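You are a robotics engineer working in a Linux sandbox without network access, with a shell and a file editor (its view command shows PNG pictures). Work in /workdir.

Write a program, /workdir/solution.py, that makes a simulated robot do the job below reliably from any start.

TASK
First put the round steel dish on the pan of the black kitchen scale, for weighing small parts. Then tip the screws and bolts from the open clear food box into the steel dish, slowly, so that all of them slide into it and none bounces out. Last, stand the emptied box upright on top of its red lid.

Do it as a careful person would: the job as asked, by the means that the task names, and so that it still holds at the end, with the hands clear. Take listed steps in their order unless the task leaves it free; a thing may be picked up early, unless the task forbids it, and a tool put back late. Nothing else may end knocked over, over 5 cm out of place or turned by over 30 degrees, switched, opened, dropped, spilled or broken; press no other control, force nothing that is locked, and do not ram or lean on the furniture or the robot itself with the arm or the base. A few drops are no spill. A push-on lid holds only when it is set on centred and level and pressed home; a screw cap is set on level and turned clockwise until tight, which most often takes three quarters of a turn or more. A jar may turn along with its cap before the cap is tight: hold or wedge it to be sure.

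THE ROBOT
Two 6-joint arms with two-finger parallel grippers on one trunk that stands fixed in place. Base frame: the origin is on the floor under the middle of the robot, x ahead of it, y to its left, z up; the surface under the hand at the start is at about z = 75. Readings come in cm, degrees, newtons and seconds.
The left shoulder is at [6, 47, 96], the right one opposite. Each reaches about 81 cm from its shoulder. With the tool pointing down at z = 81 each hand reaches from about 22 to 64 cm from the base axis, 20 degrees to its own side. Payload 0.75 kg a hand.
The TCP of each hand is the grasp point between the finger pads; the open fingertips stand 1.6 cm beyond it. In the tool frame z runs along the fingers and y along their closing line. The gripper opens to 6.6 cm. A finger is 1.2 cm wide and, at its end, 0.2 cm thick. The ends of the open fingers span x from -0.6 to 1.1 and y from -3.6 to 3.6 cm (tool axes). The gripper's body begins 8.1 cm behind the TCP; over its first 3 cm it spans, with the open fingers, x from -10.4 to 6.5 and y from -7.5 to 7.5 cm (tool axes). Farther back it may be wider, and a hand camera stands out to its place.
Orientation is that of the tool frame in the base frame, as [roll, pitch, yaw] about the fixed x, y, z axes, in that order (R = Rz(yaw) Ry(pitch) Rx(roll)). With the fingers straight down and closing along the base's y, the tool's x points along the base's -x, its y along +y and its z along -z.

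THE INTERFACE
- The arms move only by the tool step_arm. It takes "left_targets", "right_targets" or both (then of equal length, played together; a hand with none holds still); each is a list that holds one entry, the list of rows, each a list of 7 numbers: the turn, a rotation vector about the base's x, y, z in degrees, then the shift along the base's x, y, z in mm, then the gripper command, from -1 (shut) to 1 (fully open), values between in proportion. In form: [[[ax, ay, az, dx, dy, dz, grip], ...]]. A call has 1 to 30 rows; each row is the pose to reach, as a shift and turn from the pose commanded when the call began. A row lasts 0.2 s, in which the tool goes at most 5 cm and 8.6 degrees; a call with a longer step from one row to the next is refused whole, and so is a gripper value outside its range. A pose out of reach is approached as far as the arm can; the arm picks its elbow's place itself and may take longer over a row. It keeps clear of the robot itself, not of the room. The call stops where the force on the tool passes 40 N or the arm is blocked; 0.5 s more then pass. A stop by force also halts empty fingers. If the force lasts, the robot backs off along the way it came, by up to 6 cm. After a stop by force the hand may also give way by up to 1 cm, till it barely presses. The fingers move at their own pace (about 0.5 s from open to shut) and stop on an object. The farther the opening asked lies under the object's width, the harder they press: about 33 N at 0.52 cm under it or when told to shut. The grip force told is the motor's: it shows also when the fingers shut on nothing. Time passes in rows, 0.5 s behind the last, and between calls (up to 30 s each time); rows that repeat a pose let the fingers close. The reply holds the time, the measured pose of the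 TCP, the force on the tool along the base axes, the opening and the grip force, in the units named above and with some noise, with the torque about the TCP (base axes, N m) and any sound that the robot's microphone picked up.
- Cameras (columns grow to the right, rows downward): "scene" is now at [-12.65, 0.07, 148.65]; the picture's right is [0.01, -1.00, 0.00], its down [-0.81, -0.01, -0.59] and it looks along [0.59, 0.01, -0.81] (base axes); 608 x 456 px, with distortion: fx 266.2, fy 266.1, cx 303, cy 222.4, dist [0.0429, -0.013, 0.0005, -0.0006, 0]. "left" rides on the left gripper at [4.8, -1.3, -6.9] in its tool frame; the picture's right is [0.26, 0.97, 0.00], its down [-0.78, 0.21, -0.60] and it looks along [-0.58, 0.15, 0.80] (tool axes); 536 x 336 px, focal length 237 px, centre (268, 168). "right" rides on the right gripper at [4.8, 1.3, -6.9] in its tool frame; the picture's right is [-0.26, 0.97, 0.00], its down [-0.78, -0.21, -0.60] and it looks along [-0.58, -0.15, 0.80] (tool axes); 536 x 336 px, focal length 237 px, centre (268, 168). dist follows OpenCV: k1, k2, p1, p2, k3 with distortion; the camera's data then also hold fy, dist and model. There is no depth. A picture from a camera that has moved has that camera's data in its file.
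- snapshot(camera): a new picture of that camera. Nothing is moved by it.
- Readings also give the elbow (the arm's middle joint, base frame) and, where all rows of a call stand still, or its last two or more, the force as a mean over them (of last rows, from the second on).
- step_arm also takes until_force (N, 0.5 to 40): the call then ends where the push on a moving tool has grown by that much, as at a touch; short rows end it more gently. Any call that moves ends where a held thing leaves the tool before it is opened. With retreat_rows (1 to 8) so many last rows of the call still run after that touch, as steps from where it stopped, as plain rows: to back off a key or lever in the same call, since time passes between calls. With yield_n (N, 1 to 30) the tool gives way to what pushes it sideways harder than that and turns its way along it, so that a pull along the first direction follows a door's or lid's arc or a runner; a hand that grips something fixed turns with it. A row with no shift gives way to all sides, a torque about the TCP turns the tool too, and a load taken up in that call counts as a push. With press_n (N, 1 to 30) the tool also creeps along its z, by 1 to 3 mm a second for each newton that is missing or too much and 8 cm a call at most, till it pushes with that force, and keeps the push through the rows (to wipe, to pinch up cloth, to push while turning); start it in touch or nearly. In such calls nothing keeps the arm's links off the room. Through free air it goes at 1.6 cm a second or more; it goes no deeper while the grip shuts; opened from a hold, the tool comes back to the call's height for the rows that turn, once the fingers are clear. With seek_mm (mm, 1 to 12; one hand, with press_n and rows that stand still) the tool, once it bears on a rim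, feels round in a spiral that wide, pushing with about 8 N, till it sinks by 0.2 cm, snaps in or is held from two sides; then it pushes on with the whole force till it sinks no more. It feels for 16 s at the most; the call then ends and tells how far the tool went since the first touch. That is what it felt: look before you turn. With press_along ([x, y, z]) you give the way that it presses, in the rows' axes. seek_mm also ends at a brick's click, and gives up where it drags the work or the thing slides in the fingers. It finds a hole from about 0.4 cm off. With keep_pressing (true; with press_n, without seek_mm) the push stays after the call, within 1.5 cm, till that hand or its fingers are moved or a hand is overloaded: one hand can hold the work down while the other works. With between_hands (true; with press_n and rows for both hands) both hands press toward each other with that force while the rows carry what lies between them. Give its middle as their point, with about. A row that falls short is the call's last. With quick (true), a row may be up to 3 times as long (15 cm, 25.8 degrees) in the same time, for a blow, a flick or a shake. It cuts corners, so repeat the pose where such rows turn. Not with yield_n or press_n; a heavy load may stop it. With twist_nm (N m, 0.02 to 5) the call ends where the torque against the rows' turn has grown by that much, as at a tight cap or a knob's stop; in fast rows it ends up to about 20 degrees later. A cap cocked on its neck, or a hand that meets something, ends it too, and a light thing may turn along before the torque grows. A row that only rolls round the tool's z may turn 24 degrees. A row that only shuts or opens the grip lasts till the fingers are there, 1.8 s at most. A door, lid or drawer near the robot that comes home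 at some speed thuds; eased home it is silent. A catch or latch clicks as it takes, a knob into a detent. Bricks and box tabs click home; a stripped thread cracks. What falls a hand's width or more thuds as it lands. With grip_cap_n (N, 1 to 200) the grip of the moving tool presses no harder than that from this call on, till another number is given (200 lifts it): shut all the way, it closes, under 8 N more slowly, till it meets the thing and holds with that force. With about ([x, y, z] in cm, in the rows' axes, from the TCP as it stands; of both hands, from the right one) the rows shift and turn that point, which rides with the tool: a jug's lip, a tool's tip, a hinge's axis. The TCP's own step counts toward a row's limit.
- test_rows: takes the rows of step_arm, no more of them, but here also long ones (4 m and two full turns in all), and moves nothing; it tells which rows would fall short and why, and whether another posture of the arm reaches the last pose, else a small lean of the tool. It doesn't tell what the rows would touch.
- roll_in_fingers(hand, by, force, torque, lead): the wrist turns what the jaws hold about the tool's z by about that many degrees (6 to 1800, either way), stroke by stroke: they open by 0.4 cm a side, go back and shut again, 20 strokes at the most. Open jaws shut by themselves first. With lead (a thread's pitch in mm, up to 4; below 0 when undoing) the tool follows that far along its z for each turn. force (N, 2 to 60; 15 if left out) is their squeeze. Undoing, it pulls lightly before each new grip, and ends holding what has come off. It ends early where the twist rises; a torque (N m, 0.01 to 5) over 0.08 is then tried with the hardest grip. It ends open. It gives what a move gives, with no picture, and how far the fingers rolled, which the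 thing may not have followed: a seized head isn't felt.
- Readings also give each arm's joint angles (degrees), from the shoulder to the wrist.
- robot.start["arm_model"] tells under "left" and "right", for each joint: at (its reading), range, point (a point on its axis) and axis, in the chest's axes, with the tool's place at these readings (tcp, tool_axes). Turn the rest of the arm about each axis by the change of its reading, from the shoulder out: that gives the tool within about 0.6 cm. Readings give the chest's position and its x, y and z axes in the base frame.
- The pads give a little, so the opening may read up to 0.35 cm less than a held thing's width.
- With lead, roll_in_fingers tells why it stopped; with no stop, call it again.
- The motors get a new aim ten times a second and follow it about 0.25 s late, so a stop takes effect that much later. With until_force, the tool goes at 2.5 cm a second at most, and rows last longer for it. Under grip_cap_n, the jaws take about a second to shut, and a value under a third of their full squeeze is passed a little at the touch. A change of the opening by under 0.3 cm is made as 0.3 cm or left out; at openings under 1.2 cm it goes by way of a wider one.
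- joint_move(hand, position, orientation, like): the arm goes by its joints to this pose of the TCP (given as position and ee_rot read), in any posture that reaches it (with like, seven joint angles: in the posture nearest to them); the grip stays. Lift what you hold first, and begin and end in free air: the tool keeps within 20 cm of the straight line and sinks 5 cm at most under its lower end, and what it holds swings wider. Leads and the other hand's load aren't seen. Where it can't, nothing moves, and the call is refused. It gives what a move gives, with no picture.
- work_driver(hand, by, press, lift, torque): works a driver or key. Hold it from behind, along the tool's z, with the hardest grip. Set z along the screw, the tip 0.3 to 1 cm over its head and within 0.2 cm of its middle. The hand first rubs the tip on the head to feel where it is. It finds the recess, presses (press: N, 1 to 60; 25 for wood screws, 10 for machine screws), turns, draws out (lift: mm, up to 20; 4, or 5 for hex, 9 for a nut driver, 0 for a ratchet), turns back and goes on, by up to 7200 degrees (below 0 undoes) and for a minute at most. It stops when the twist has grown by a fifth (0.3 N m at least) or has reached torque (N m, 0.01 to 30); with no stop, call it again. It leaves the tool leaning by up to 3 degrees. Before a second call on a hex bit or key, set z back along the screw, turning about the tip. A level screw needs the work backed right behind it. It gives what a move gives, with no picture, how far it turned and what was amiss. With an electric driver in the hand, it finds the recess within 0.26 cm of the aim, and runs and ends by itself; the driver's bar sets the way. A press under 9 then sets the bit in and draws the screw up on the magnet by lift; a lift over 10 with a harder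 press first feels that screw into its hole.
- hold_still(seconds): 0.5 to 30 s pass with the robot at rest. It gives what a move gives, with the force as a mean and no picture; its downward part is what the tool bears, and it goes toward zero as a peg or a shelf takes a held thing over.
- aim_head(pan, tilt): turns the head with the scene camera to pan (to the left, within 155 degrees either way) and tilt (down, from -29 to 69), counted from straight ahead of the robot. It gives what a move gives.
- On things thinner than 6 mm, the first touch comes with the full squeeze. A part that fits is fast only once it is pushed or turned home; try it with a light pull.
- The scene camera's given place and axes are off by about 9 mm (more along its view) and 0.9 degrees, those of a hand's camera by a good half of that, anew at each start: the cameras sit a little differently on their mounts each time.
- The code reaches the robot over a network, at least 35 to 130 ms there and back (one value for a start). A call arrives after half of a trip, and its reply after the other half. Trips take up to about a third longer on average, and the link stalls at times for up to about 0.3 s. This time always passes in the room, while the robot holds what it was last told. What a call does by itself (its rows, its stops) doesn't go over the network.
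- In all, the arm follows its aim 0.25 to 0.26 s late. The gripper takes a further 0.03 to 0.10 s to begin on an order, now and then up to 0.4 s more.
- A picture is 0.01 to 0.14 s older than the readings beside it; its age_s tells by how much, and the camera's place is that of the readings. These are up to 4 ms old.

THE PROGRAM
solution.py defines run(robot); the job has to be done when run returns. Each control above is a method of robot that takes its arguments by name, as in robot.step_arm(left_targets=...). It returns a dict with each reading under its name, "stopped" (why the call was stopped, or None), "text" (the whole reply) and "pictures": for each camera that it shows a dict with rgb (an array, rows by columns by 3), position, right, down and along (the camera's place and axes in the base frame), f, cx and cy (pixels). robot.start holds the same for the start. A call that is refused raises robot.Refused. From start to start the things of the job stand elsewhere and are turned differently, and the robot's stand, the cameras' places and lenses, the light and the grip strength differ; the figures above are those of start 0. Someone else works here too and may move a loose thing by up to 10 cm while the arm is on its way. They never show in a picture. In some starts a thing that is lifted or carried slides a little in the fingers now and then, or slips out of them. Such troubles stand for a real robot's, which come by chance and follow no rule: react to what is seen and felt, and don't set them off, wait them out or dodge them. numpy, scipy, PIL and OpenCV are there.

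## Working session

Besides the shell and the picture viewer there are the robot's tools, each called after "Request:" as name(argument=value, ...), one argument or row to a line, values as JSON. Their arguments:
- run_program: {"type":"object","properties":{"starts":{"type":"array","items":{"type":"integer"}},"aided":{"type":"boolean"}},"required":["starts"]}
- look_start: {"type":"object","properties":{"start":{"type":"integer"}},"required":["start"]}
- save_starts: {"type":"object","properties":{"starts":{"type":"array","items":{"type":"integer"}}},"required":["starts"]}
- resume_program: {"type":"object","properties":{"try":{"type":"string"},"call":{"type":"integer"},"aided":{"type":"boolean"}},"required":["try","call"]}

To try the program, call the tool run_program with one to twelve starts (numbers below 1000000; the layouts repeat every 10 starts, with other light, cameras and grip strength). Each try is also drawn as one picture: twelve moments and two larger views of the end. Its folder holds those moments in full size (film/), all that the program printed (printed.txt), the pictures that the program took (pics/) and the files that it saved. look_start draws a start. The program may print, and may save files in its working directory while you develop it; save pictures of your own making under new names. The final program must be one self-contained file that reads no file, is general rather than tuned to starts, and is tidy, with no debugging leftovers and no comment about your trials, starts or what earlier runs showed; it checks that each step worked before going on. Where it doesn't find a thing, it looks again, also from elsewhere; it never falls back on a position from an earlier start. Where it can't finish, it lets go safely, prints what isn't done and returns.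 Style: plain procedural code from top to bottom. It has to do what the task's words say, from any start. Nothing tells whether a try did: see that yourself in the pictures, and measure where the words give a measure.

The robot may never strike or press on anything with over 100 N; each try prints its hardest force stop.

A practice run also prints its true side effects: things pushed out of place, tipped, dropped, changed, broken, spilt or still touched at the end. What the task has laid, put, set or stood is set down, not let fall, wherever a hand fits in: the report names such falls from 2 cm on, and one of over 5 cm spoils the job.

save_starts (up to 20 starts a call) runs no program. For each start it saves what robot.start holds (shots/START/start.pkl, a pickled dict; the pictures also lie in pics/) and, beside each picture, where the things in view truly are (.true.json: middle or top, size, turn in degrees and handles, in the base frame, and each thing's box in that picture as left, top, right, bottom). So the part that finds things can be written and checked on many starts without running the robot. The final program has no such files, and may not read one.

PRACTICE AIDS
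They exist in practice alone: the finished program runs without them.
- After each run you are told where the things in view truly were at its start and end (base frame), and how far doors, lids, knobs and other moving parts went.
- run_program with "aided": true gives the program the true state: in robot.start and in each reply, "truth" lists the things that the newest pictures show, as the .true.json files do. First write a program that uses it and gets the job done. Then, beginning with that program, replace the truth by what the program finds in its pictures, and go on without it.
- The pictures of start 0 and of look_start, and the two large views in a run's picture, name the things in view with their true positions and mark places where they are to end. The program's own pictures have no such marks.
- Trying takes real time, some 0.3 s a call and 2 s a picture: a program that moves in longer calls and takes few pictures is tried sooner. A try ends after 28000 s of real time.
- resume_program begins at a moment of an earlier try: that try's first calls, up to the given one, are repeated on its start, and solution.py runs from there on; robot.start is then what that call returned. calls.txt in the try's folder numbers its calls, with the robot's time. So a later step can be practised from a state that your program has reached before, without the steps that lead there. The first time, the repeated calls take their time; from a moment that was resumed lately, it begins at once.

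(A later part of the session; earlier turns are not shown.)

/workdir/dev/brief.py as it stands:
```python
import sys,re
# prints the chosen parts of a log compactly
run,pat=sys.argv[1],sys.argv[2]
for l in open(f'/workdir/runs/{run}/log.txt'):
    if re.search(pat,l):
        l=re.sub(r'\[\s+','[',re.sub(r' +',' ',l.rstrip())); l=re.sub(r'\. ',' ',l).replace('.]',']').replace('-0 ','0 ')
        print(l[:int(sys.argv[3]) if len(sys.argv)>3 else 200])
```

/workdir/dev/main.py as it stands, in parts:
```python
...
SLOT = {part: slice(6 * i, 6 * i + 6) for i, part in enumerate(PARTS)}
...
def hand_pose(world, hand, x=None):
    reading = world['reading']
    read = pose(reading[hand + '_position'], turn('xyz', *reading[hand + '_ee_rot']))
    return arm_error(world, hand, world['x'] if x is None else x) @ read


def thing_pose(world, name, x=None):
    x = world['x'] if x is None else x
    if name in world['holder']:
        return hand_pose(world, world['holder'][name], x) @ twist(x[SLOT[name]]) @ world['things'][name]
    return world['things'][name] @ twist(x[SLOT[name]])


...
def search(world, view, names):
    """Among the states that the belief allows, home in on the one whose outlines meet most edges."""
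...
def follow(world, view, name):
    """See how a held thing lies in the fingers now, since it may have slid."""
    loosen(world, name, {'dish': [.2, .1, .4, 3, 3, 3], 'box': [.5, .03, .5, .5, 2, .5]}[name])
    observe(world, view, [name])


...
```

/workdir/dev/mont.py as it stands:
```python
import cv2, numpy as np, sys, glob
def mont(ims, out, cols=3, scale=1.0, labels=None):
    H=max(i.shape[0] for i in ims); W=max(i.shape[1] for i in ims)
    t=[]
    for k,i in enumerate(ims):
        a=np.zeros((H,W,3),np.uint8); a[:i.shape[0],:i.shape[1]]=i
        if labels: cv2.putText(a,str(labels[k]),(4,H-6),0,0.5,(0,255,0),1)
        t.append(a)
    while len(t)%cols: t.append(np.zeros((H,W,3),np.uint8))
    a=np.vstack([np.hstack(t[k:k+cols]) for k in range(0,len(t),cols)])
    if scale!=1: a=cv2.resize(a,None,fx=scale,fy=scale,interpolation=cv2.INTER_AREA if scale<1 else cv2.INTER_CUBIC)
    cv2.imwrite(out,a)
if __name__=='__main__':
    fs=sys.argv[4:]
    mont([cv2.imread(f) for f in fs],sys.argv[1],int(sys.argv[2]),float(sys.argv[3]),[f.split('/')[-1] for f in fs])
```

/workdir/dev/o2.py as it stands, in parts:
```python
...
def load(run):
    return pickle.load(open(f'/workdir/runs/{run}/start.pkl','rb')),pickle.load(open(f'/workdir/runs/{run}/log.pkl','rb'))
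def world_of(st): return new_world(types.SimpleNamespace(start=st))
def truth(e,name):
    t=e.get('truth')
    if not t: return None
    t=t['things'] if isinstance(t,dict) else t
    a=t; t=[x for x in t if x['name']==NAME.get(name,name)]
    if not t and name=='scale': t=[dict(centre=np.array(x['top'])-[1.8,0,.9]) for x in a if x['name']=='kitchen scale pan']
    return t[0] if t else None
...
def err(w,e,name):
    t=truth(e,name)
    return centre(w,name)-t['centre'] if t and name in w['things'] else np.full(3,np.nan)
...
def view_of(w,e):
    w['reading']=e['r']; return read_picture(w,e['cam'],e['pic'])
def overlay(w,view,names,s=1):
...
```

```bash
cd /workdir; python3 dev/brief.py 018_start71 '.' 260 | grep -v screws | awk '/^#8 /{f=1} f' | head -90
```

```text
#8 call 52 t87.5 LOOK right pick_up/close_in
 locate True d43 d52 | dish [34.3 -28.2 77.1] h0 t0 ERR [0.5 -0.5 0 ] true t0 low 75.0
 c53 r pick_up [4.3 -0.5 -6.8 -0.3 0 0.4] n5 -> [34.2 -37.3 84.1] F[-10 0 4] o6.59
#9 call 55 t90.8 LOOK right pick_up/close_in
 locate True d0 d51 | dish [30.9 -35.2 77.1] h0 t0 ERR [0.3 -0.4 0 ] true t0 low 75.0
 c56 r pick_up [-7.9 -6.3 7 -0.1 0.1 -0.3] n6 -> [26.4 -43.5 91.4] F[11 -1 -2] o6.59
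 c57 r pick_up [0 -0.2 -0.4 0.2 0.7 -0.2] n2 -> [26.2 -43.7 90.8] F[-7 3 2] o6.59
#10 call 59 t95.3 LOOK right pick_up/close_in
 locate True d49 d49 | dish [30.7 -35.3 77.1] h0 t0 ERR [0.1 -0.5 0 ] true t0 low 75.0
 c60 r pick_up [4.6 -0.7 -6.5 -0.2 -1.2 0.3] n5 -> [30.7 -44.5 84.4] F[-11 1 4] o6.59
#11 call 62 t98.6 LOOK right pick_up/close_in
 locate True d44 d45 | dish [30.8 -35.2 77.1] h0 t0 ERR [0.2 -0.4 0 ] true t0 low 75.0
 c63 r pick_up [0 2.6 -5.6 -0.2 0.5 -0.2] n8 -> [30.7 -42.1 78.7] F[3 -2 6] o6.59
 c64 r pick_up [0 0 0 0 0 0] n4 -> [30.6 -42.1 78.6] F[3 0 4] o0.26
 c65 r pick_up [0 0 4.3 0 0 0 ] n6 -> [30.8 -41.9 83.1] F[-2 -2 -12] o0.86 dish [31 -35 81.6] h0 t0 ERR [0.4 0.4 2.5] true t20 low 73.9
#12 call 67 t106.2 LOOK scene
 observe ['dish'] d47 | dish [30.8 -34.8 82 ] h1 t3 ERR [0.1 -0.2 0.5] true t3 low 78.9
 c68 r set_on_seat [3.8 11.2 0 -1 0 0 ] n7 -> [34.5 -31 82.8] F[-10 -4 1] o0.22 dish [34.5 -23.9 81.4] h1 t2 ERR [0.3 -0.4 1.1] true t2 low 77.8
 c69 r set_on_seat [3.9 11.3 0.2 -0.9 -0.3 0.1] n7 -> [38.7 -19.8 82.8] F[-12 -11 0] o0.29 dish [38.6 -12.7 81.3] h1 t1 ERR [0.3 -0.1 2.9] true t11 low 74.4
 c70 r set_on_seat [3.7 11.5 0.6 -0.4 -0.6 0.1] n8 -> [42.4 -8.5 82.9] F[-14 -15 -1] o0.29 dish [42.3 -1.4 81.3] h2 t0 ERR [0.6 -0.1 2.8] true t12 low 74.3
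 c71 r set_on_seat [0 0.2 0.6 0.4 0.2 -0.5] n2 -> [42.5 -8.3 83.2] F[-1 -7 -9] o0.29 dish [42.4 -1.2 81.6] h1 t0 ERR [0.6 0 3 ] true t13 low 74.2
#13 call 73 t115.0 LOOK scene set_on_seat
 observe ['dish'] d34 | dish [41.3 -1.3 79.8] h4 t13 ERR [-0.5 -0.2 1.2] true t13 low 74.1
 locate False s3 s28 | scale [40.5 -1.2 75.9] h1 t0 ERR [-2.2 -14.8 0 ] true t0 low 75.0
 c74 l make_safe [0 0 0 0 0 0] n4 -> [24.8 39.8 105 ] F[2 0 0] o6.59
 c75 l make_safe [0.2 0.2 0 2.6 2.5 1.1] n2 -> [25.2 39.9 104.7] F[-8 4 -9] o6.59
 c76 r make_safe [0 0 3 0 0 0] n5 -> [42.5 -7.7 86.5] F[-3 -3 0] o0.0 dish [41.3 -0.7 83.2] h4 t12 ERR [-0.1 1.8 6.1] true t0 low 75.0 stopped in row 5 (right hand): the held thing left the tool; the commanded pose is now the measured one
 c77 r make_safe [0 0 0 0 0 0] n4 -> [42.5 -7.7 86.5] F[-4 -2 -2] o2.3
 c78 r make_safe [-0.1 -2.8 7.5 0 0 0 ] n5 -> [42.7 -10.4 93.6] F[-1 0 -8] o2.3
 c79 r make_safe [0 0 0 0 0 0] n4 -> [42.7 -10.5 93.9] F[9 7 -3] o6.53
 c80 r make_safe [0 0 0 0 0 0] n4 -> [42.7 -10.5 93.9] F[3 4 -6] o6.53
 c81 r make_safe [-5.9 -9.8 3.7 -6.7 0.1 0.1] n6 -> [36.8 -20.1 97.9] F[11 10 0] o6.53
 c82 r make_safe [-5.9 -9.9 3.6 -6.9 0.1 -0.1] n6 -> [30.8 -30 102 ] F[10 8 3] o6.53
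 c83 r make_safe [-5.8 -10 3 -7 0.2 -0.4] n6 -> [24.9 -39.9 105.3] F[10 5 4] o6.53
 c84 l survey [-0.3 0.1 0.3 0 -1.1 0.4] n2 -> [24.7 40.1 105.2] F[10 -2 8] o6.59
 c85 r survey [0.1 0.1 -0.3 -0.3 0.5 0 ] n2 -> [25.2 -40 104.7] F[1 0 7] o6.53
#14 call 87 t136.3 LOOK scene survey
 locate True s7 s30 s54 s31 s29 | scale [43.6 13.8 75.9] h3 t0 ERR [0.9 0.1 0 ] true t0 low 75.0
 locate True l45 l52 l52 l52 l22 | lid [57.3 19.9 76.5] h-90 t3 ERR [-1 -0.5 0.2] true t3 low 75.0
 locate True d50 d49 d47 d21 d18 | dish [41.4 -3.1 76.4] h0 t2 ERR [0 -0.6 -0.7] true t0 low 75.0
 locate True b1 b29 b28 b10 b13 | box [37.9 25.3 78.1] h5 t0 ERR [-1 -0.5 0.1] true t0 low 75.0
 c88 r pick_up [3.9 9.5 -4.5 7.7 -0.2 0 ] n6 -> [29 -30.6 100 ] F[-8 -7 -4] o6.53
 c89 r pick_up [3.9 9.5 -4.5 7.9 -0.4 -0.1] n6 -> [32.8 -21.1 95.4] F[-9 -8 0] o6.53
 c90 r pick_up [4.1 9.6 -4.3 8.2 -0.2 0.4] n6 -> [37 -11.7 90.6] F[-10 -9 0] o6.53
 c91 r pick_up [-0.1 0.2 0.4 0.2 0 -0.3] n2 -> [36.9 -11.4 91 ] F[1 1 -9] o6.53
#15 call 93 t149.5 LOOK right pick_up/close_in
 locate True d44 d54 | dish [41.2 -3 77 ] h0 t2 ERR [-0.2 -0.5 -0.1] true t0 low 75.0
 c94 r pick_up [4.4 -0.9 -6.7 -0.2 -0.2 -0.2] n5 -> [41 -12.4 84.1] F[-12 -8 3] o6.53
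 c95 r pick_up [0.3 0.3 0.2 0 -0.2 0.1] n2 -> [41.2 -12 84.2] F[-12 -10 1] o6.53
#16 call 97 t153.9 LOOK right pick_up/close_in
 locate True d49 d44 | dish [41.2 -3 77.1] h0 t1 ERR [-0.2 -0.5 0 ] true t0 low 75.0
 c98 r pick_up [-0.1 2.1 -5.4 0 0.3 0.2] n7 -> [41.2 -9.8 78.8] F[-10 -9 5] o6.53
 c99 r pick_up [0 0 0 0 0 0] n4 -> [41.2 -9.7 78.7] F[-12 -9 4] o0.22
 c100 r pick_up [0 0 4.3 1.3 0.7 0 ] n6 -> [41.1 -10 82.1] F[4 5 -12] o0.22 dish [41 -3.3 80.5] h0 t1 ERR [0.4 -0.4 -0.3] true t4 low 78.0
 c101 r pick_up [0.2 0.3 0.9 1.1 -0.6 0 ] n2 -> [41.3 -9.8 82.9] F[15 13 -9] o0.22 dish [41.2 -3.1 81.3] h0 t0 ERR [0.4 -0.4 -0.3] true t5 low 78.7
#17 call 103 t162.2 LOOK scene
 observe ['dish'] d42 | dish [41.1 -3.1 81.2] h2 t3 ERR [0.3 -0.4 -0.4] true t5 low 78.7
 c104 r set_on_seat [1.7 8.3 0.3 -1 1.4 0 ] n6 -> [43 -1.4 83.4] F[-16 -16 0] o0.22 dish [42.8 5.3 81.6] h2 t2 ERR [0.3 -0.6 0 ] true t3 low 78.9
 c105 r set_on_seat [1.8 8.3 0.3 -1 1.2 -0.1] n6 -> [44.6 6 83.3] F[-13 -18 -1] o0.22 dish [44.3 12.7 81.5] h2 t0 ERR [0.2 -0.9 0.3] true t2 low 78.8 right hand out of reach, approached as far as the arm can: row 6 (row 6: joint 2 at its end (1 is at the shoul
 c106 r set_on_seat [0.3 0.8 0.4 -0.2 0.2 -0.2] n2 -> [44.5 6.2 83.4] F[-12 -14 -2] o0.22 dish [44.3 12.8 81.5] h2 t0 ERR [0.1 -0.9 0.3] true t2 low 78.8 right hand out of reach, approached as far as the arm can: row 1 (row 1: joint 2 at its end (1 is at the s
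 c107 r set_on_seat [0.3 0.7 0.4 -0.3 0.2 -0.1] n2 -> [44.5 6.1 83.1] F[-11 -13 0] o0.22 dish [44.2 12.8 81.2] h2 t0 ERR [0.1 -0.9 0.3] true t2 low 78.5 right hand out of reach, approached as far as the arm can: row 1 (row 1: joint 2 at its end (1 is at the sh
#18 call 109 t169.4 LOOK scene set_on_seat
 observe ['dish'] d40 | dish [44.5 13.3 80.4] h0 t2 ERR [0.4 -0.4 -0.6] true t2 low 78.6
 locate True s43 s44 | scale [42.8 13.4 75.9] h3 t0 ERR [0.1 -0.3 0 ] true t0 low 75.0
 c110 r set_on_seat [0.3 0.3 0.2 0.4 2.5 0 ] n2 -> [44.3 6 82.3] F[-9 -10 -2] o0.22 dish [44.1 13.1 79.4] h2 t2 ERR [0.2 -0.5 -0.7] true t2 low 77.7 right hand out of reach, approached as far as the arm can: row 1 (row 1: joint 2 at its end (1 is at the should
 c111 r set_on_seat [0.4 0.5 1.1 1 2 0 ] n3 -> [44 5.8 81.3] F[8 11 -2] o0.22 dish [43.8 12.9 78.4] h2 t2 ERR [0.2 -0.5 -0.7] true t3 low 76.5 right hand out of reach, approached as far as the arm can: row 2 (row 2: joint 2 at its end (1 is at the shoulder); s
 c112 r set_on_seat [0 0 -0.4 0 0 0 ] n3 -> [44.1 5.8 81.3] F[-18 -21 -1] o0.22 dish [43.8 12.8 78.4] h2 t1 ERR [0.2 -0.5 -0.8] true t3 low 76.6
 c113 r set_on_seat [0 0 -4 0 0 0] n25 -> [44.1 5.7 81.2] F[-17 -19 -2] o0.22 dish [43.8 12.7 78.3] h2 t1 ERR [0.2 -0.5 -0.8] true t2 low 76.6 stopped in row 4 (right hand): the force on the tool changed by as much as was asked; the commanded pose now lies on 
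 c114 r set_on_seat [0 0 0 0 0 0] n4 -> [44.1 5.7 81.3] F[-2 -5 1] o2.34
 c115 r set_on_seat [0.6 -3 7.4 0 0 0 ] n5 -> [44.8 2.9 87.9] F[24 26 -2] o2.34
 c116 r set_on_seat [0 0 0 0 0 0] n4 -> [44.8 2.9 87.9] F[-3 -2 0] o6.59
 c117 l survey [0.5 -0.2 -0.2 0.4 1 0.1] n2 -> [25.3 40 104.7] F[-9 2 -9] o6.59
 c118 r survey [0 0 6.1 0 0 0 ] n4 -> [45 2.9 92.6] F[-13 -14 -2] o6.59 right hand out of reach, approached as far as the arm can: row 3 (row 3: the arm is stretched; short by 0.5 cm and 0.0 degrees)
 c119 r survey [-5 -10.7 3.1 -5.5 -1.2 0.4] n6 -> [40.1 -7.6 96 ] F[16 15 2] o6.59
 c120 r survey [-5 -10.8 3 -5.5 -1.3 0.3] n6 -> [35.1 -18.2 99.8] F[12 11 2] o6.59
 c121 r survey [-5.1 -10.9 2.6 -5.8 -1.2 0.2] n6 -> [30 -29.3 102.8] F[10 8 3] o6.59
 c122 r survey [-5 -10.7 2.2 -6.1 -1 0.1] n6 -> [25 -40.1 105.4] F[10 3 5] o6.59
#19 call 124 t191.4 LOOK scene survey
 locate True s52 s52 s52 s37 s52 | scale [42.9 13.4 75.9] h3 t0 ERR [0.2 -0.3 0 ] true t0 low 75.0
 locate True l49 l52 l52 l52 l21 | lid [57.3 19.8 76.5] h-90 t3 ERR [-1 -0.6 0.2] true t3 low 75.0
 locate True d48 d48 d48 d20 d17 | dish [43.1 12.9 78.9] h0 t0 ERR [-0.5 -0.3 0 ] true t0 low 76.8
 locate True b29 b30 b29 b12 b14 | box [38.2 25.3 78.1] h5 t0 ERR [-0.7 -0.5 0.1] true t0 low 75.0
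 c125 l pick_up [0.7 -9 -7.8 5.3 -12.8 1.1] n6 -> [25.6 32.1 96.4] F[2 -2 7] o6.59
 c126 l pick_up [1.1 -10.1 -7.2 2.8 -15.2 -2.7] n6 -> [27.2 23.1 88.7] F[-3 8 2] o6.59
 c127 l pick_up [-0.5 -1.1 0.5 -3.6 0.2 -2.5] n2 -> [26.9 21.9 89.4] F[6 -13 -3] o6.59
#20 call 129 t203.7 LOOK left pick_up/close_in
 locate True b29 b28 | box [38.5 25.2 78.1] h5 t0 ERR [-0.4 -0.6 0.1] true t0 low 75.0
 c130 l pick_up [7.1 -2.1 -4.2 0.7 0.6 -0.3] n5 -> [34 20.3 84.8] F[-8 11 3] o6.59
 c131 l pick_up [-0.2 -0.4 0.3 0.1 0.2 -0.1] n2 -> [33.9 19.8 85.1] F[-5 10 -1] o6.59
#21 call 133 t208.4 LOOK left pick_up/close_inTraceback (most recent call last):
  File "/workdir/dev/brief.py", line 7, in <module>
    print(l[:int(sys.argv[3]) if len(sys.argv)>3 else 200])
    ~~~~~^^^^^^^^^^^^^^^^^^^^^^^^^^^^^^^^^^^^^^^^^^^^^^^^^^
BrokenPipeError: [Errno 32] Broken pipe
```

View /workdir/runs/018_start71/film.png

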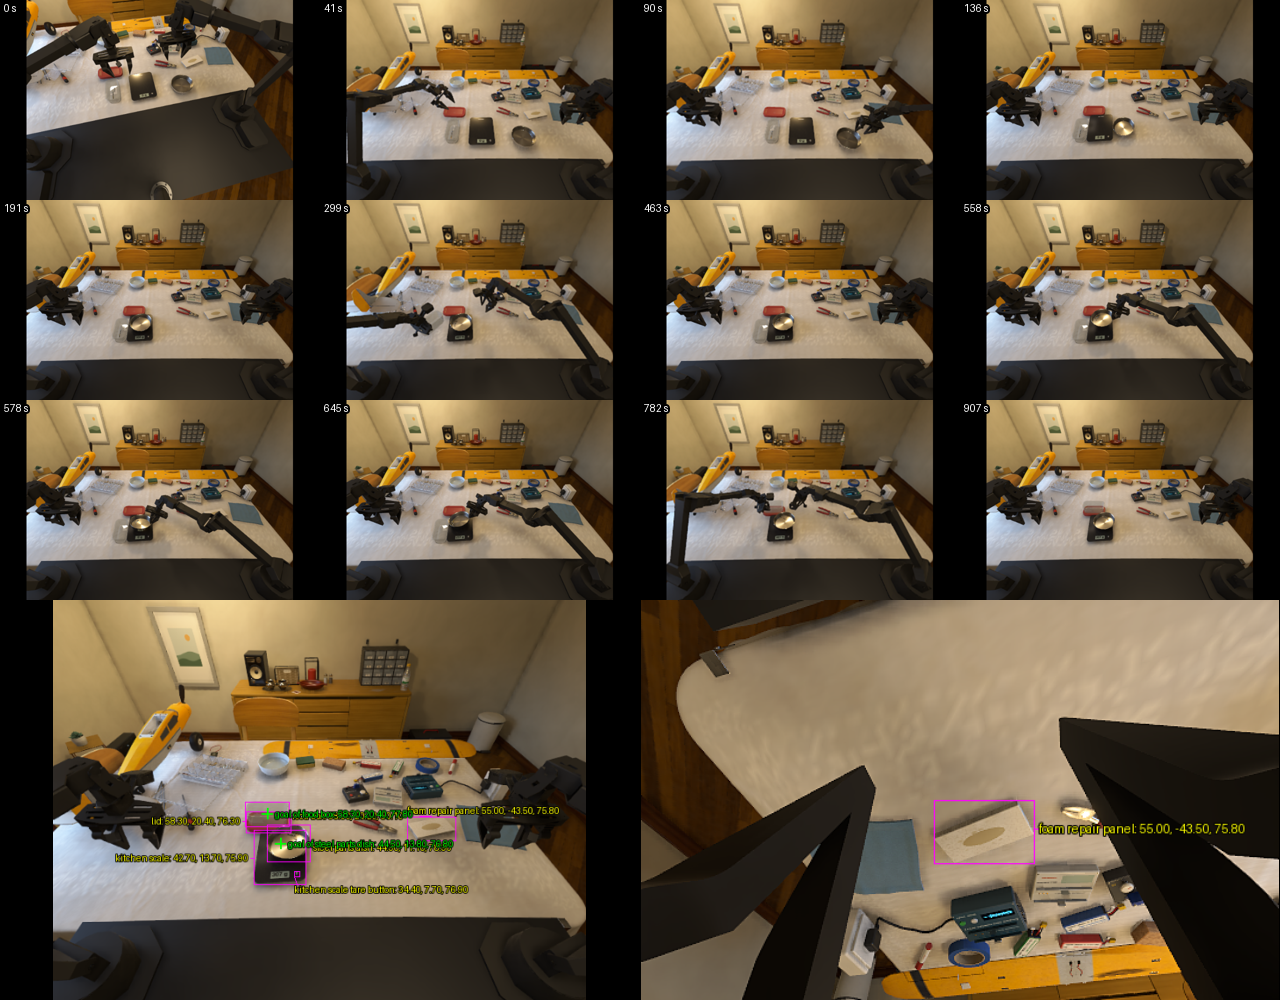

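```bash
cd /workdir; cat > dev/v14.py <<'E'
import re,glob,os,sys,numpy as np
name=sys.argv[1]
def arr(s): return np.array(s.split(),float)
for p in sorted(glob.glob('/workdir/runs/01*/log.txt')):
    run=os.path.basename(os.path.dirname(p)); seq=[]
    inj='FAULT drop '+name in open(p.replace('log.txt','printed.txt')).read()
    for l in open(p):
        m=re.search(r'c(\d+) [lr] (\w+) .* -> \[([^\]]*)\] F\[.*\] o([\d.]+) '+name+r' \[([^\]]*)\] h\S+ t\d+ ERR \[([^\]]*)\] true t(\d+)',l)
        if m:
            h=arr(m[3]); c=arr(m[5])-arr(m[6])
            seq.append((int(m[1]),float(m[4]),np.linalg.norm(c-h),(c-h)[2],int(m[7])))
        elif seq and 'survey' in l: break
    if not seq: continue
    if name=='dish': print(run[2:],'INJ' if inj else '',' '.join(f'{z:.1f}/{t}'+(f'(o{o})' if abs(o-seq[-1][1])>.12 else '') for c,o,d,z,t in seq[:12]),'o',seq[-1][1])
E
python3 dev/v14.py dish
```

```text
0_start11  -1.3/3 -1.4/2 -1.6/2 -1.6/2 -1.5/1 -1.5/2 -1.5/3 -1.6/3 -1.4/2 o 0.23
0_start12  -1.4/2 -1.3/3 -1.5/2 -1.6/1 -1.6/1 -1.5/2 -1.3/4 -1.3/4 -1.2/4 o 0.34
0_start14  -1.9/3 -2.2/1 -2.3/1 -2.4/1 -2.3/1 -2.1/3 -2.1/4 -2.0/3 -1.9/4 o 0.32
0_start15  -1.1/3 -1.2/3 -1.3/1 -1.3/2 -1.2/2 -1.3/2 -1.0/5 -1.0/5 -1.0/5 o 0.33
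1_start20  -1.5/1 -1.5/2 -1.6/1 -1.8/1 -1.8/2 -1.9/4 -1.7/3 -1.6/2 -1.7/2 -1.7/3 -1.8/3 o 0.39
1_start21  -1.2/3 -1.3/1 -1.6/1 -1.5/1 -1.5/1 -1.3/2 -1.4/2 -1.4/2 -1.3/3 o 0.24
1_start22  -1.4/1 -1.5/1 -1.6/0 -1.6/1 -1.4/2 -1.2/4 -1.2/4 -1.1/5 o 0.36
1_start23  -1.2/5 -1.5/2 -2.4/1 -2.4/1 -2.3/1 -2.4/1 -2.0/2 -2.1/2 -2.0/2 -2.1/2 -2.2/2 -1.9/2 o 0.24
1_start24  -1.3/1 -1.5/1 -1.6/2 -1.7/3 -1.5/3 -1.6/3 -1.5/3 -1.5/3 -1.4/3 o 0.38
1_start25  -1.2/2 -1.3/2 -1.2/3 -1.1/3 -1.1/3 -1.0/5 -0.9/5 -0.9/6 o 0.36
1_start26  -1.3/3 -1.6/0 -1.7/1 -1.7/2 -1.6/1 -1.6/2 -1.5/2 o 0.37
1_start27  -1.2/2 -1.2/2 -1.5/2 -1.7/2 -1.5/1 -1.5/2 -1.1/4 -1.3/4 -1.2/4 -1.1/4 o 0.33
1_start28  -1.3/3 -1.5/1 -1.6/0 -1.6/1 -1.5/1 -1.2/5 -1.1/6 -0.9/6 o 0.24
1_start29  -1.0/3 -1.1/2 -1.6/3 -1.6/3 -1.3/5 -1.2/6 -1.1/6 o 0.24
2_start30 INJ -1.3/1 -1.4/1 -1.4/1 -1.5/1 -1.6/1 o 0.37
3_start31 INJ -1.2/3 -1.4/3 -1.4/2 -1.4/2 -1.5/2 -1.5/1 -1.5/1 o 0.25
3_start32  -1.7/4 -1.6/4 -1.7/2 -1.8/1 -1.9/0 -1.8/1 -1.7/4 -1.7/4 -1.6/3 -1.5/4 o 0.24
3_start33  -1.5/1 -1.5/1 -1.7/1 -1.8/2 -1.8/3 -1.7/3 -1.8/3 -1.5/3 -1.5/3 -1.4/3 -1.5/4 -1.3/3 o 0.36
3_start34  -1.2/2 -1.4/1 -1.6/1 -1.6/2 -1.3/4 -1.3/4 -1.3/4 o 0.37
3_start35  -1.2/2 -1.4/2 -1.5/2 -1.5/1 -1.6/1 -1.6/1 -1.1/4 -1.2/4 -1.3/4 -1.1/4 o 0.39
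3_start36  -1.3/2 -1.6/0 -1.7/1 -1.6/1 -1.6/1 -1.6/2 -1.6/2 -1.6/2 -1.5/1 o 0.38
3_start37  -1.6/3 -2.0/3 -2.0/3 -1.8/1 -1.8/1 -1.8/1 -1.8/5 -1.8/4 -2.1/5 -2.1/4 -2.1/4 -1.9/1 o 0.32
4_start12  -1.4/2 -1.5/2 -1.5/1 -1.5/2 -1.4/2 -1.2/4 -1.2/4 -1.3/4 -1.1/4 o 0.28
5_start40  -1.4/1 -1.4/2 -1.5/1 -1.6/1 -1.7/2 -1.4/4 -1.3/5 -1.1/5 o 0.36
5_start41  -1.2/3 -1.4/1 -1.6/2 -1.6/2 -1.5/1 -1.5/2 -1.6/2 -1.5/2 -1.5/2 o 0.24
5_start42  -1.1/2 -1.0/3 -1.2/2 -1.2/2 -1.3/2 -1.2/3 -0.9/6 -1.0/6 -1.0/6 o 0.39
5_start43  -1.2/2 -1.2/2 -1.5/1 -1.7/1 -1.7/2 -1.8/2 -1.8/2 -1.4/5 -1.2/5 -1.1/5 o 0.35
5_start44  -1.2/3 -1.4/2 -1.5/1 -1.5/1 -1.4/3 -1.3/3 -1.2/3 o 0.32
5_start45  -1.0/3 -1.3/1 -1.8/1 -1.7/1 -1.6/1 -1.2/5 -1.8/4 -1.7/4 -1.6/4 o 0.26
5_start46 INJ -1.2/3 -1.3/3 -1.4/2 -1.4/2 -1.5/1 -1.5/1 o 0.4
5_start47 INJ -1.3/3(o0.37) -1.3/2(o0.37) -1.4/1(o0.37) -1.4/1(o0.37) -1.4/1(o0.37) -1.6/2(o0.37) -1.7/2(o0.37) -1.6/2(o0.37) -1.7/2(o0.37) -1.7/2(o0.37) -4.3/8(o0.35) -5.5/17(o0.44) o 0.0
5_start48  -1.3/3 -1.5/1 -1.8/1 -1.9/1 -1.8/2 -1.4/5 -1.4/5 -1.3/6 o 0.23
5_start49  -1.1/3 -1.3/2 -1.6/2 -1.5/2 -1.6/4 -1.5/5 -1.4/8 -1.3/8 -1.1/9 o 0.22
6_start50  -1.4/2 -1.3/3 -1.6/2 -1.7/1 -1.7/2 -1.5/3 -1.5/3 -1.5/3 o 0.38
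6_start51 INJ -1.9/3 -1.8/3 -1.9/3 -2.5/2 -2.6/2 -2.6/1 -2.6/1 o 0.24
6_start52  -1.1/2 -1.1/2 -1.2/2 -1.2/2 -1.0/4 -0.9/5 -0.7/6 -0.8/6 -0.6/7 o 0.38
6_start53  -1.2/2 -1.1/3 -1.4/0 -1.5/0 -1.6/1 -1.5/1 -1.5/1 -1.0/5 -1.1/5 -1.1/5 -1.0/6 o 0.36
6_start54  -1.1/2 -1.3/2 -1.4/2 -1.5/3 -1.2/5 -1.2/5 -1.0/6 o 0.34
6_start55  -1.2/4 -1.4/2 -1.6/2 -1.6/2 -1.6/2 -1.1/5 -1.1/6 -1.1/6 -1.1/6 o 0.26
6_start57  -1.2/3 -1.2/2 -1.6/1 -1.7/2 -1.6/2 -1.6/1 -1.3/2 -1.2/3 -1.1/5 -1.4/2 -1.4/2 -1.3/1 o 0.33
6_start58  -1.1/3 -1.4/2 -1.6/1 -1.7/1 -1.8/1 -1.6/0 -1.4/3 -1.1/5 -1.5/2 -1.5/2 -1.5/2 -1.4/2 o 0.38
6_start59  -1.2/3 -1.4/2 -1.6/2 -1.4/2 -1.5/2 -1.4/3 -1.4/3 -1.4/4 -1.5/3 -1.4/4 o 0.31
7_start61 INJ -1.3/3(o0.24) -1.4/3(o0.24) -1.5/2(o0.24) -1.5/2(o0.24) -1.5/2(o0.24) -1.6/2(o0.24) -1.6/1(o0.24) -1.7/1(o0.24) -5.7/16(o0.22) -7.5/26 o 0.0
7_start62  -1.5/2 -1.6/1 -1.6/0 -1.6/0 -1.5/1 -1.4/3 -1.4/3 -1.2/3 o 0.29
7_start64  -1.1/2 -1.2/2 -1.4/2 -1.3/3 -1.2/3 -1.2/4 -1.1/4 o 0.36
7_start65  -1.1/4 -1.2/2 -1.3/1 -1.2/2 -1.2/2 -1.2/2 -1.1/2 -1.1/2 -1.2/3 -1.0/3 o 0.27
7_start66 INJ -1.2/2(o0.38) -1.2/2(o0.38) -1.3/2(o0.38) -1.3/1(o0.38) -1.4/1(o0.38) -1.3/1(o0.38) -1.4/1(o0.38) -1.5/1(o0.38) -1.5/1(o0.38) -1.5/1(o0.38) -5.4/16(o0.4) -5.7/19(o0.4) o 0.0
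7_start68  -1.0/3 -1.2/2 -1.9/1 -2.1/1 -2.1/0 -2.0/1 -1.5/4 -1.7/3 -1.8/3 -1.8/3 -1.7/3 o 0.25
8_start70  -1.3/1 -1.3/2 -1.6/1 -1.5/0 -1.4/3 -1.4/3 -1.2/3 o 0.39
8_start71  -4.0/20(o0.86) -2.5/2(o0.22) -4.4/11(o0.29) -4.4/12(o0.29) -4.6/13(o0.29) -9.4/0 o 0.0
8_start72  -1.4/3 -2.1/1 -2.3/1 -2.3/1 -2.2/1 -1.9/4 -1.9/4 -1.8/4 o 0.22
8_start73  -1.2/2 -1.6/1 -1.8/2 -1.8/3 -1.9/3 -1.9/4 -1.4/5 -1.3/5 -1.3/5 -1.3/5 -1.2/5 o 0.35
8_start74  -1.2/3 -1.2/6 -1.3/8 -1.3/8 -1.2/8 -0.8/8 -0.9/8 -0.8/8 o 0.25
8_start75  -1.2/3 -1.3/2 -1.3/1 -1.2/2 -1.3/2 -1.2/2 -1.2/3 -1.1/3 -1.0/3 o 0.32
8_start76  -1.4/1 -1.8/4 -1.9/5 -1.9/6 -1.9/5 -1.5/6 -1.4/6 -1.4/6 o 0.37
8_start77  -1.3/3 -1.6/2 -1.6/2 -1.5/1 -1.5/2 -1.0/4 -1.1/5 -1.0/5 -0.9/5 o 0.35
8_start78  -1.4/3 -1.5/1 -1.7/0 -1.8/1 -1.8/2 -1.7/1 -1.4/4 -1.5/4 -1.4/4 -1.3/5 o 0.23
8_start79  -1.2/3 -1.4/2 -1.5/1 -1.5/2 -1.5/2 -1.1/4 -1.2/4 -1.1/5 o 0.23
```

```bash
cd /workdir; sed -n 62,72p runs/018_start71/calls.txt | cut -c1-200; cp solution.py dev/solution_wrap.py; cat > solution.py <<'E'
import pickle
def run(robot):
    L=[]
    for k in range(3):
        r=robot.hold_still(seconds=.5); s=robot.snapshot(camera='right')
        L.append(dict(cam='right',pic=dict(s['pictures']['right']),r={k:v for k,v in r.items() if k!='pictures'},truth=s.get('truth')))
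        t=s['truth']; t=t['things'] if isinstance(t,dict) else t
        print(r['right_position'],r['right_opening'],[(x['centre'],x['tilt']) for x in t if 'dish' in x['name']])
        robot.step_arm(right_targets=[[[0,0,0,0,0,4*i,-1] for i in range(1,5)]])
    pickle.dump(L,open('hand.pkl','wb'))
E
python3 dev/brief.py 018_start70 'LOOK scene $' 100; python3 dev/brief.py 018_start72 'LOOK scene $' 100
```

```text
62 98.6 s hold_still
63 98.7 s snapshot
64 101.7 s step_arm
65 103.4 s step_arm
66 105.2 s step_arm
67 106.2 s hold_still
68 106.3 s snapshot
69 108.9 s step_arm
70 110.8 s step_arm
71 113.0 s step_arm
72 114.0 s step_arm
#10 call 63 t101.6 LOOK scene
#10 call 61 t100.8 LOOK scene
```

Request:
resume_program(
  try="018_start71",
  call=66,
  aided=true,
)

```text
start 71: the program ran to its end; ended at 113 s after 9 calls; force stops 0; side effects: parts dish is still touched; picture: runs/019_start71/film.png
truly, at the start (base frame, cm): steel parts dish middle [33.8, -27.7, 77.1], turned 20.0 degrees; kitchen scale pan top [41.8, -1.0, 76.8], turned -90.0 degrees; food box middle [38.0, 18.0, 78.0], turned 0.0 degrees; steel bolt middle [38.3, 19.2, 75.6], turned -90.0 degrees; brass bolt middle [35.2, 19.2, 75.6], turned -90.0 degrees; nylon wing screw middle [41.0, 18.0, 75.7], turned -90.0 degrees; nylon wing screw middle [32.6, 17.1, 75.7], turned -90.0 degrees; lid middle [57.0, 19.9, 76.3], turned -90.0 degrees; kitchen scale tare button middle [31.4, -6.5, 76.9], slid to -0.0 (shut 0.0, open 0.2); kitchen scale middle [40.0, -1.0, 75.9], turned -90.0 degrees; pliers middle [55.8, -21.7, 75.8], turned -118.0 degrees
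truly, at the end (base frame, cm): steel parts dish middle [30.8, -34.3, 85.4], turned 25.0 degrees; kitchen scale pan top [41.8, -1.0, 76.8], turned -90.0 degrees; food box middle [38.0, 18.0, 78.0], turned 0.0 degrees; steel bolt middle [38.3, 19.2, 75.6], turned -90.0 degrees; brass bolt middle [35.2, 19.2, 75.6], turned -90.0 degrees; nylon wing screw middle [41.0, 18.0, 75.7], turned -90.0 degrees; nylon wing screw middle [32.6, 17.1, 75.7], turned -90.0 degrees; lid middle [57.0, 19.9, 76.3], turned -90.0 degrees; foam repair panel middle [55.0, -43.5, 75.8], turned -76.0 degrees; pliers middle [55.8, -21.7, 75.8], turned -118.0 degrees; kitchen scale tare button middle [31.4, -6.5, 76.9], slid to -0.0 (shut 0.0, open 0.2); cleaning rag middle [56.7, -66.8, 75.3], its own corners [[48.9, -54.7, 75.3], [44.6, -73.9, 75.3], [63.9, -78.3, 75.4], [68.3, -59.1, 75.3]], 100% lying open; kitchen scale middle [40.0, -1.0, 75.9], turned -90.0 degrees; cell checker middle [72.5, -30.5, 76.8], turned -103.0 degrees
truly, parts that move: kitchen scale tare button slides from 0 (shut) to 2 (open) mm: -0 at the start, -0 to -0 on the way, -0 at the end; servo tester knob turns from -120 (shut) to 120 (open) degrees: -120 at the start, -120 to -120 on the way, -120 at the end
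[30.59, -41.73, 83.27] 0.22 [([30.7, -34.6, 81.5], 3)]
[30.58, -41.73, 84.7] 0.22 [([30.6, -34.6, 82.9], 3)]
[30.66, -41.73, 86.28] 0.22 [([30.7, -34.3, 83.8], 3)]
```

Request:
resume_program(
  try="018_start70",
  call=62,
  aided=true,
)

```text
start 70: the program ran to its end; ended at 108 s after 9 calls; force stops 0; side effects: parts dish is still touched; picture: runs/020_start70/film.png
truly, at the start (base frame, cm): steel parts dish middle [36.4, -27.5, 77.1], turned -144.0 degrees; kitchen scale pan top [41.8, -1.0, 76.8], turned -90.0 degrees; food box middle [38.0, 18.0, 78.0], turned 0.0 degrees; steel bolt middle [38.3, 19.2, 75.6], turned -90.0 degrees; brass bolt middle [35.2, 19.2, 75.6], turned -90.0 degrees; nylon wing screw middle [41.0, 18.0, 75.7], turned -90.0 degrees; nylon wing screw middle [32.6, 17.1, 75.7], turned -90.0 degrees; lid middle [57.0, 19.9, 76.3], turned -90.0 degrees; kitchen scale middle [40.0, -1.0, 75.9], turned -90.0 degrees; kitchen scale tare button middle [31.4, -6.5, 76.9], slid to -0.0 (shut 0.0, open 0.2); pliers middle [55.8, -21.7, 75.8], turned -118.0 degrees
truly, at the end (base frame, cm): steel parts dish middle [36.9, -27.3, 85.9], turned -144.0 degrees; kitchen scale pan top [41.8, -1.0, 76.8], turned -90.0 degrees; food box middle [38.0, 18.0, 78.0], turned 0.0 degrees; steel bolt middle [38.3, 19.2, 75.6], turned -90.0 degrees; brass bolt middle [35.2, 19.2, 75.6], turned -90.0 degrees; nylon wing screw middle [41.0, 18.0, 75.7], turned -90.0 degrees; nylon wing screw middle [32.6, 17.1, 75.7], turned -90.0 degrees; lid middle [57.0, 19.9, 76.3], turned -90.0 degrees; foam repair panel middle [55.0, -43.5, 75.8], turned -76.0 degrees; pliers middle [55.8, -21.7, 75.8], turned -118.0 degrees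; kitchen scale tare button middle [31.4, -6.5, 76.9], slid to -0.0 (shut 0.0, open 0.2); kitchen scale middle [40.0, -1.0, 75.9], turned -90.0 degrees; cell checker middle [72.5, -30.5, 76.8], turned -103.0 degrees; cleaning rag middle [56.7, -66.8, 75.3], its own corners [[48.9, -54.7, 75.3], [44.6, -73.9, 75.3], [63.9, -78.3, 75.4], [68.3, -59.1, 75.3]], 100% lying open; servo tester knob middle [73.1, -19.1, 78.6], turned to -120.0 degrees (shut -120.0, open 120.0); servo tester middle [75.0, -16.5, 77.4], turned -74.0 degrees
truly, parts that move: kitchen scale tare button slides from 0 (shut) to 2 (open) mm: -0 at the start, -0 to -0 on the way, -0 at the end; servo tester knob turns from -120 (shut) to 120 (open) degrees: -120 at the start, -120 to -120 on the way, -120 at the end
[37.54, -34.39, 83.46] 0.41 [([36.4, -27.2, 81.4], 1)]
[37.6, -34.42, 85.03] 0.39 [([36.5, -27.3, 83.0], 1)]
[37.65, -34.41, 86.64] 0.39 [([36.7, -27.3, 84.5], 1)]
```

Request:
resume_program(
  try="018_start72",
  call=60,
  aided=true,
)

```text
start 72: the program ran to its end; ended at 108 s after 9 calls; force stops 0; side effects: parts dish is still touched; picture: runs/021_start72/film.png
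truly, at the start (base frame, cm): steel parts dish middle [35.2, -29.0, 77.1], turned 86.0 degrees; kitchen scale pan top [36.8, 4.0, 76.8], turned -90.0 degrees; food box middle [33.0, 23.0, 78.0], turned 0.0 degrees; steel bolt middle [33.3, 24.2, 75.6], turned -90.0 degrees; brass bolt middle [30.2, 24.2, 75.6], turned -90.0 degrees; nylon wing screw middle [36.0, 23.0, 75.7], turned -90.0 degrees; nylon wing screw middle [27.6, 22.1, 75.7], turned -90.0 degrees; lid middle [52.0, 24.9, 76.3], turned -90.0 degrees; kitchen scale tare button middle [26.4, -1.5, 76.9], slid to -0.0 (shut 0.0, open 0.2); pliers middle [50.8, -16.7, 75.8], turned -118.0 degrees; kitchen scale middle [35.0, 4.0, 75.9], turned -90.0 degrees; foam repair panel middle [50.0, -38.5, 75.8], turned -76.0 degrees; servo tester knob middle [68.1, -14.1, 78.6], turned to -120.0 degrees (shut -120.0, open 120.0); servo tester power button middle [67.2, -9.1, 77.8], slid to -0.0 (shut 0.0, open 0.2)
truly, at the end (base frame, cm): steel parts dish middle [36.2, -29.0, 85.2], turned 76.0 degrees; kitchen scale pan top [36.8, 4.0, 76.8], turned -90.0 degrees; food box middle [33.0, 23.0, 78.0], turned 0.0 degrees; steel bolt middle [33.3, 24.2, 75.6], turned -90.0 degrees; brass bolt middle [30.2, 24.2, 75.6], turned -90.0 degrees; nylon wing screw middle [36.0, 23.0, 75.7], turned -90.0 degrees; nylon wing screw middle [27.6, 22.1, 75.7], turned -90.0 degrees; lid middle [52.0, 24.9, 76.3], turned -90.0 degrees; foam repair panel middle [50.0, -38.5, 75.8], turned -76.0 degrees; pliers middle [50.8, -16.7, 75.8], turned -118.0 degrees; cleaning rag middle [51.7, -61.8, 75.3], its own corners [[43.9, -49.7, 75.3], [39.6, -68.9, 75.3], [58.9, -73.3, 75.4], [63.3, -54.1, 75.3]], 100% lying open;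 cell checker middle [67.5, -25.5, 76.8], turned -103.0 degrees; kitchen scale tare button middle [26.4, -1.5, 76.9], slid to -0.0 (shut 0.0, open 0.2); pack charger middle [73.5, -41.8, 77.9], turned -83.0 degrees; servo tester knob middle [68.1, -14.1, 78.6], turned to -120.0 degrees (shut -120.0, open 120.0); kitchen scale middle [35.0, 4.0, 75.9], turned -90.0 degrees
truly, parts that move: kitchen scale tare button slides from 0 (shut) to 2 (open) mm: -0 at the start, -0 to -0 on the way, -0 at the end; servo tester knob turns from -120 (shut) to 120 (open) degrees: -120 at the start, -120 to -120 on the way, -120 at the end; servo tester power button slides from 0 (shut) to 2 (open) mm: -0 at the start, -0 to -0 on the way, -0 at the end
[36.11, -36.57, 82.95] 0.26 [([36.2, -29.2, 81.5], 3)]
[36.33, -36.53, 84.81] 0.22 [([36.2, -28.8, 82.2], 3)]
[36.23, -36.54, 86.23] 0.22 [([36.1, -28.9, 83.6], 3)]
```

```bash
cd /workdir; cp dev/solution_wrap.py solution.py; export OMP_NUM_THREADS=1; cat > dev/v15.py <<'E'
import sys; sys.path.insert(0,'/workdir/dev')
from o2 import *
import main as M
rows=[]
for run,i,new in (('018_start71',12,'019_start71'),('018_start70',10,'020_start70'),('018_start72',10,'021_start72')):
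    st,L=load(run); w=world_of(st); w.update({k:v.copy() for k,v in L[i]['w'].items()}); ims=[]
    for e in pickle.load(open(f'/workdir/runs/{new}/hand.pkl','rb')):
        v=view_of(w,e); Q=[]; oq=M.quality
        def q(w_,v_,n,x): Q.append(oq(w_,v_,n,x)); return Q[-1]
        M.quality=q; M.follow(w,v,'dish'); M.quality=oq
        T=thing_pose(w,'dish'); tcp=inv(T)@hand_pose(w,'right')
        print(run,np.array(Q),'err',err(w,e,'dish'),'tilt %.0f'%np.degrees(np.arccos(T[2,2])),truth(e,'dish')['tilt'],'tcp in dish r,z %.2f %.2f'%(norm(tcp[:2,3]),tcp[2,3]),np.sqrt(np.diag(w['P'])[SLOT['dish']]))
        ims.append(overlay(w,v,['dish']))
    rows.append(np.hstack(ims))
cv2.imwrite('/tmp/a.png',np.vstack(rows))
E
python3 dev/v15.py
```

```text
018_start71 [0.11] err [ 0.35 -0.47  0.2 ] tilt 1 3 tcp in dish r,z 6.90 3.61 [ 1.02  0.61  0.57  5.83  5.83 12.37]
018_start71 [0.08] err [ 0.45 -0.46  0.23] tilt 0 3 tcp in dish r,z 6.90 3.61 [ 1.04  0.62  0.69  6.56  6.56 12.73]
018_start71 [0.08] err [ 0.43 -0.75  0.92] tilt 0 3 tcp in dish r,z 6.90 3.61 [ 1.06  0.62  0.8   7.21  7.21 13.08]
018_start70 [0.14] err [ 0.26 -0.45 -0.07] tilt 0 1 tcp in dish r,z 6.82 3.47 [ 1.02  0.61  0.57  5.83  5.83 12.37]
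018_start70 [0.21] err [ 0.31 -0.44 -0.15] tilt 0 1 tcp in dish r,z 6.82 3.47 [ 1.04  0.62  0.69  6.56  6.56 12.73]
018_start70 [0.3] err [ 1.   -0.1  -2.36] tilt 8 1 tcp in dish r,z 7.65 4.73 [0.82 0.13 0.23 0.48 3.15 6.25]
018_start72 [0.15] err [-0.67 -0.42 -0.27] tilt 1 3 tcp in dish r,z 6.84 3.62 [ 1.02  0.61  0.57  5.83  5.83 12.37]
018_start72 [0.23] err [ 0.11 -0.68  0.48] tilt 5 3 tcp in dish r,z 7.12 3.65 [0.8  0.14 0.22 0.55 2.89 6.15]
018_start72 [0.25] err [ 0.1  -0.63  0.42] tilt 5 3 tcp in dish r,z 7.15 3.70 [0.82 0.13 0.22 0.57 2.98 6.3 ]
```

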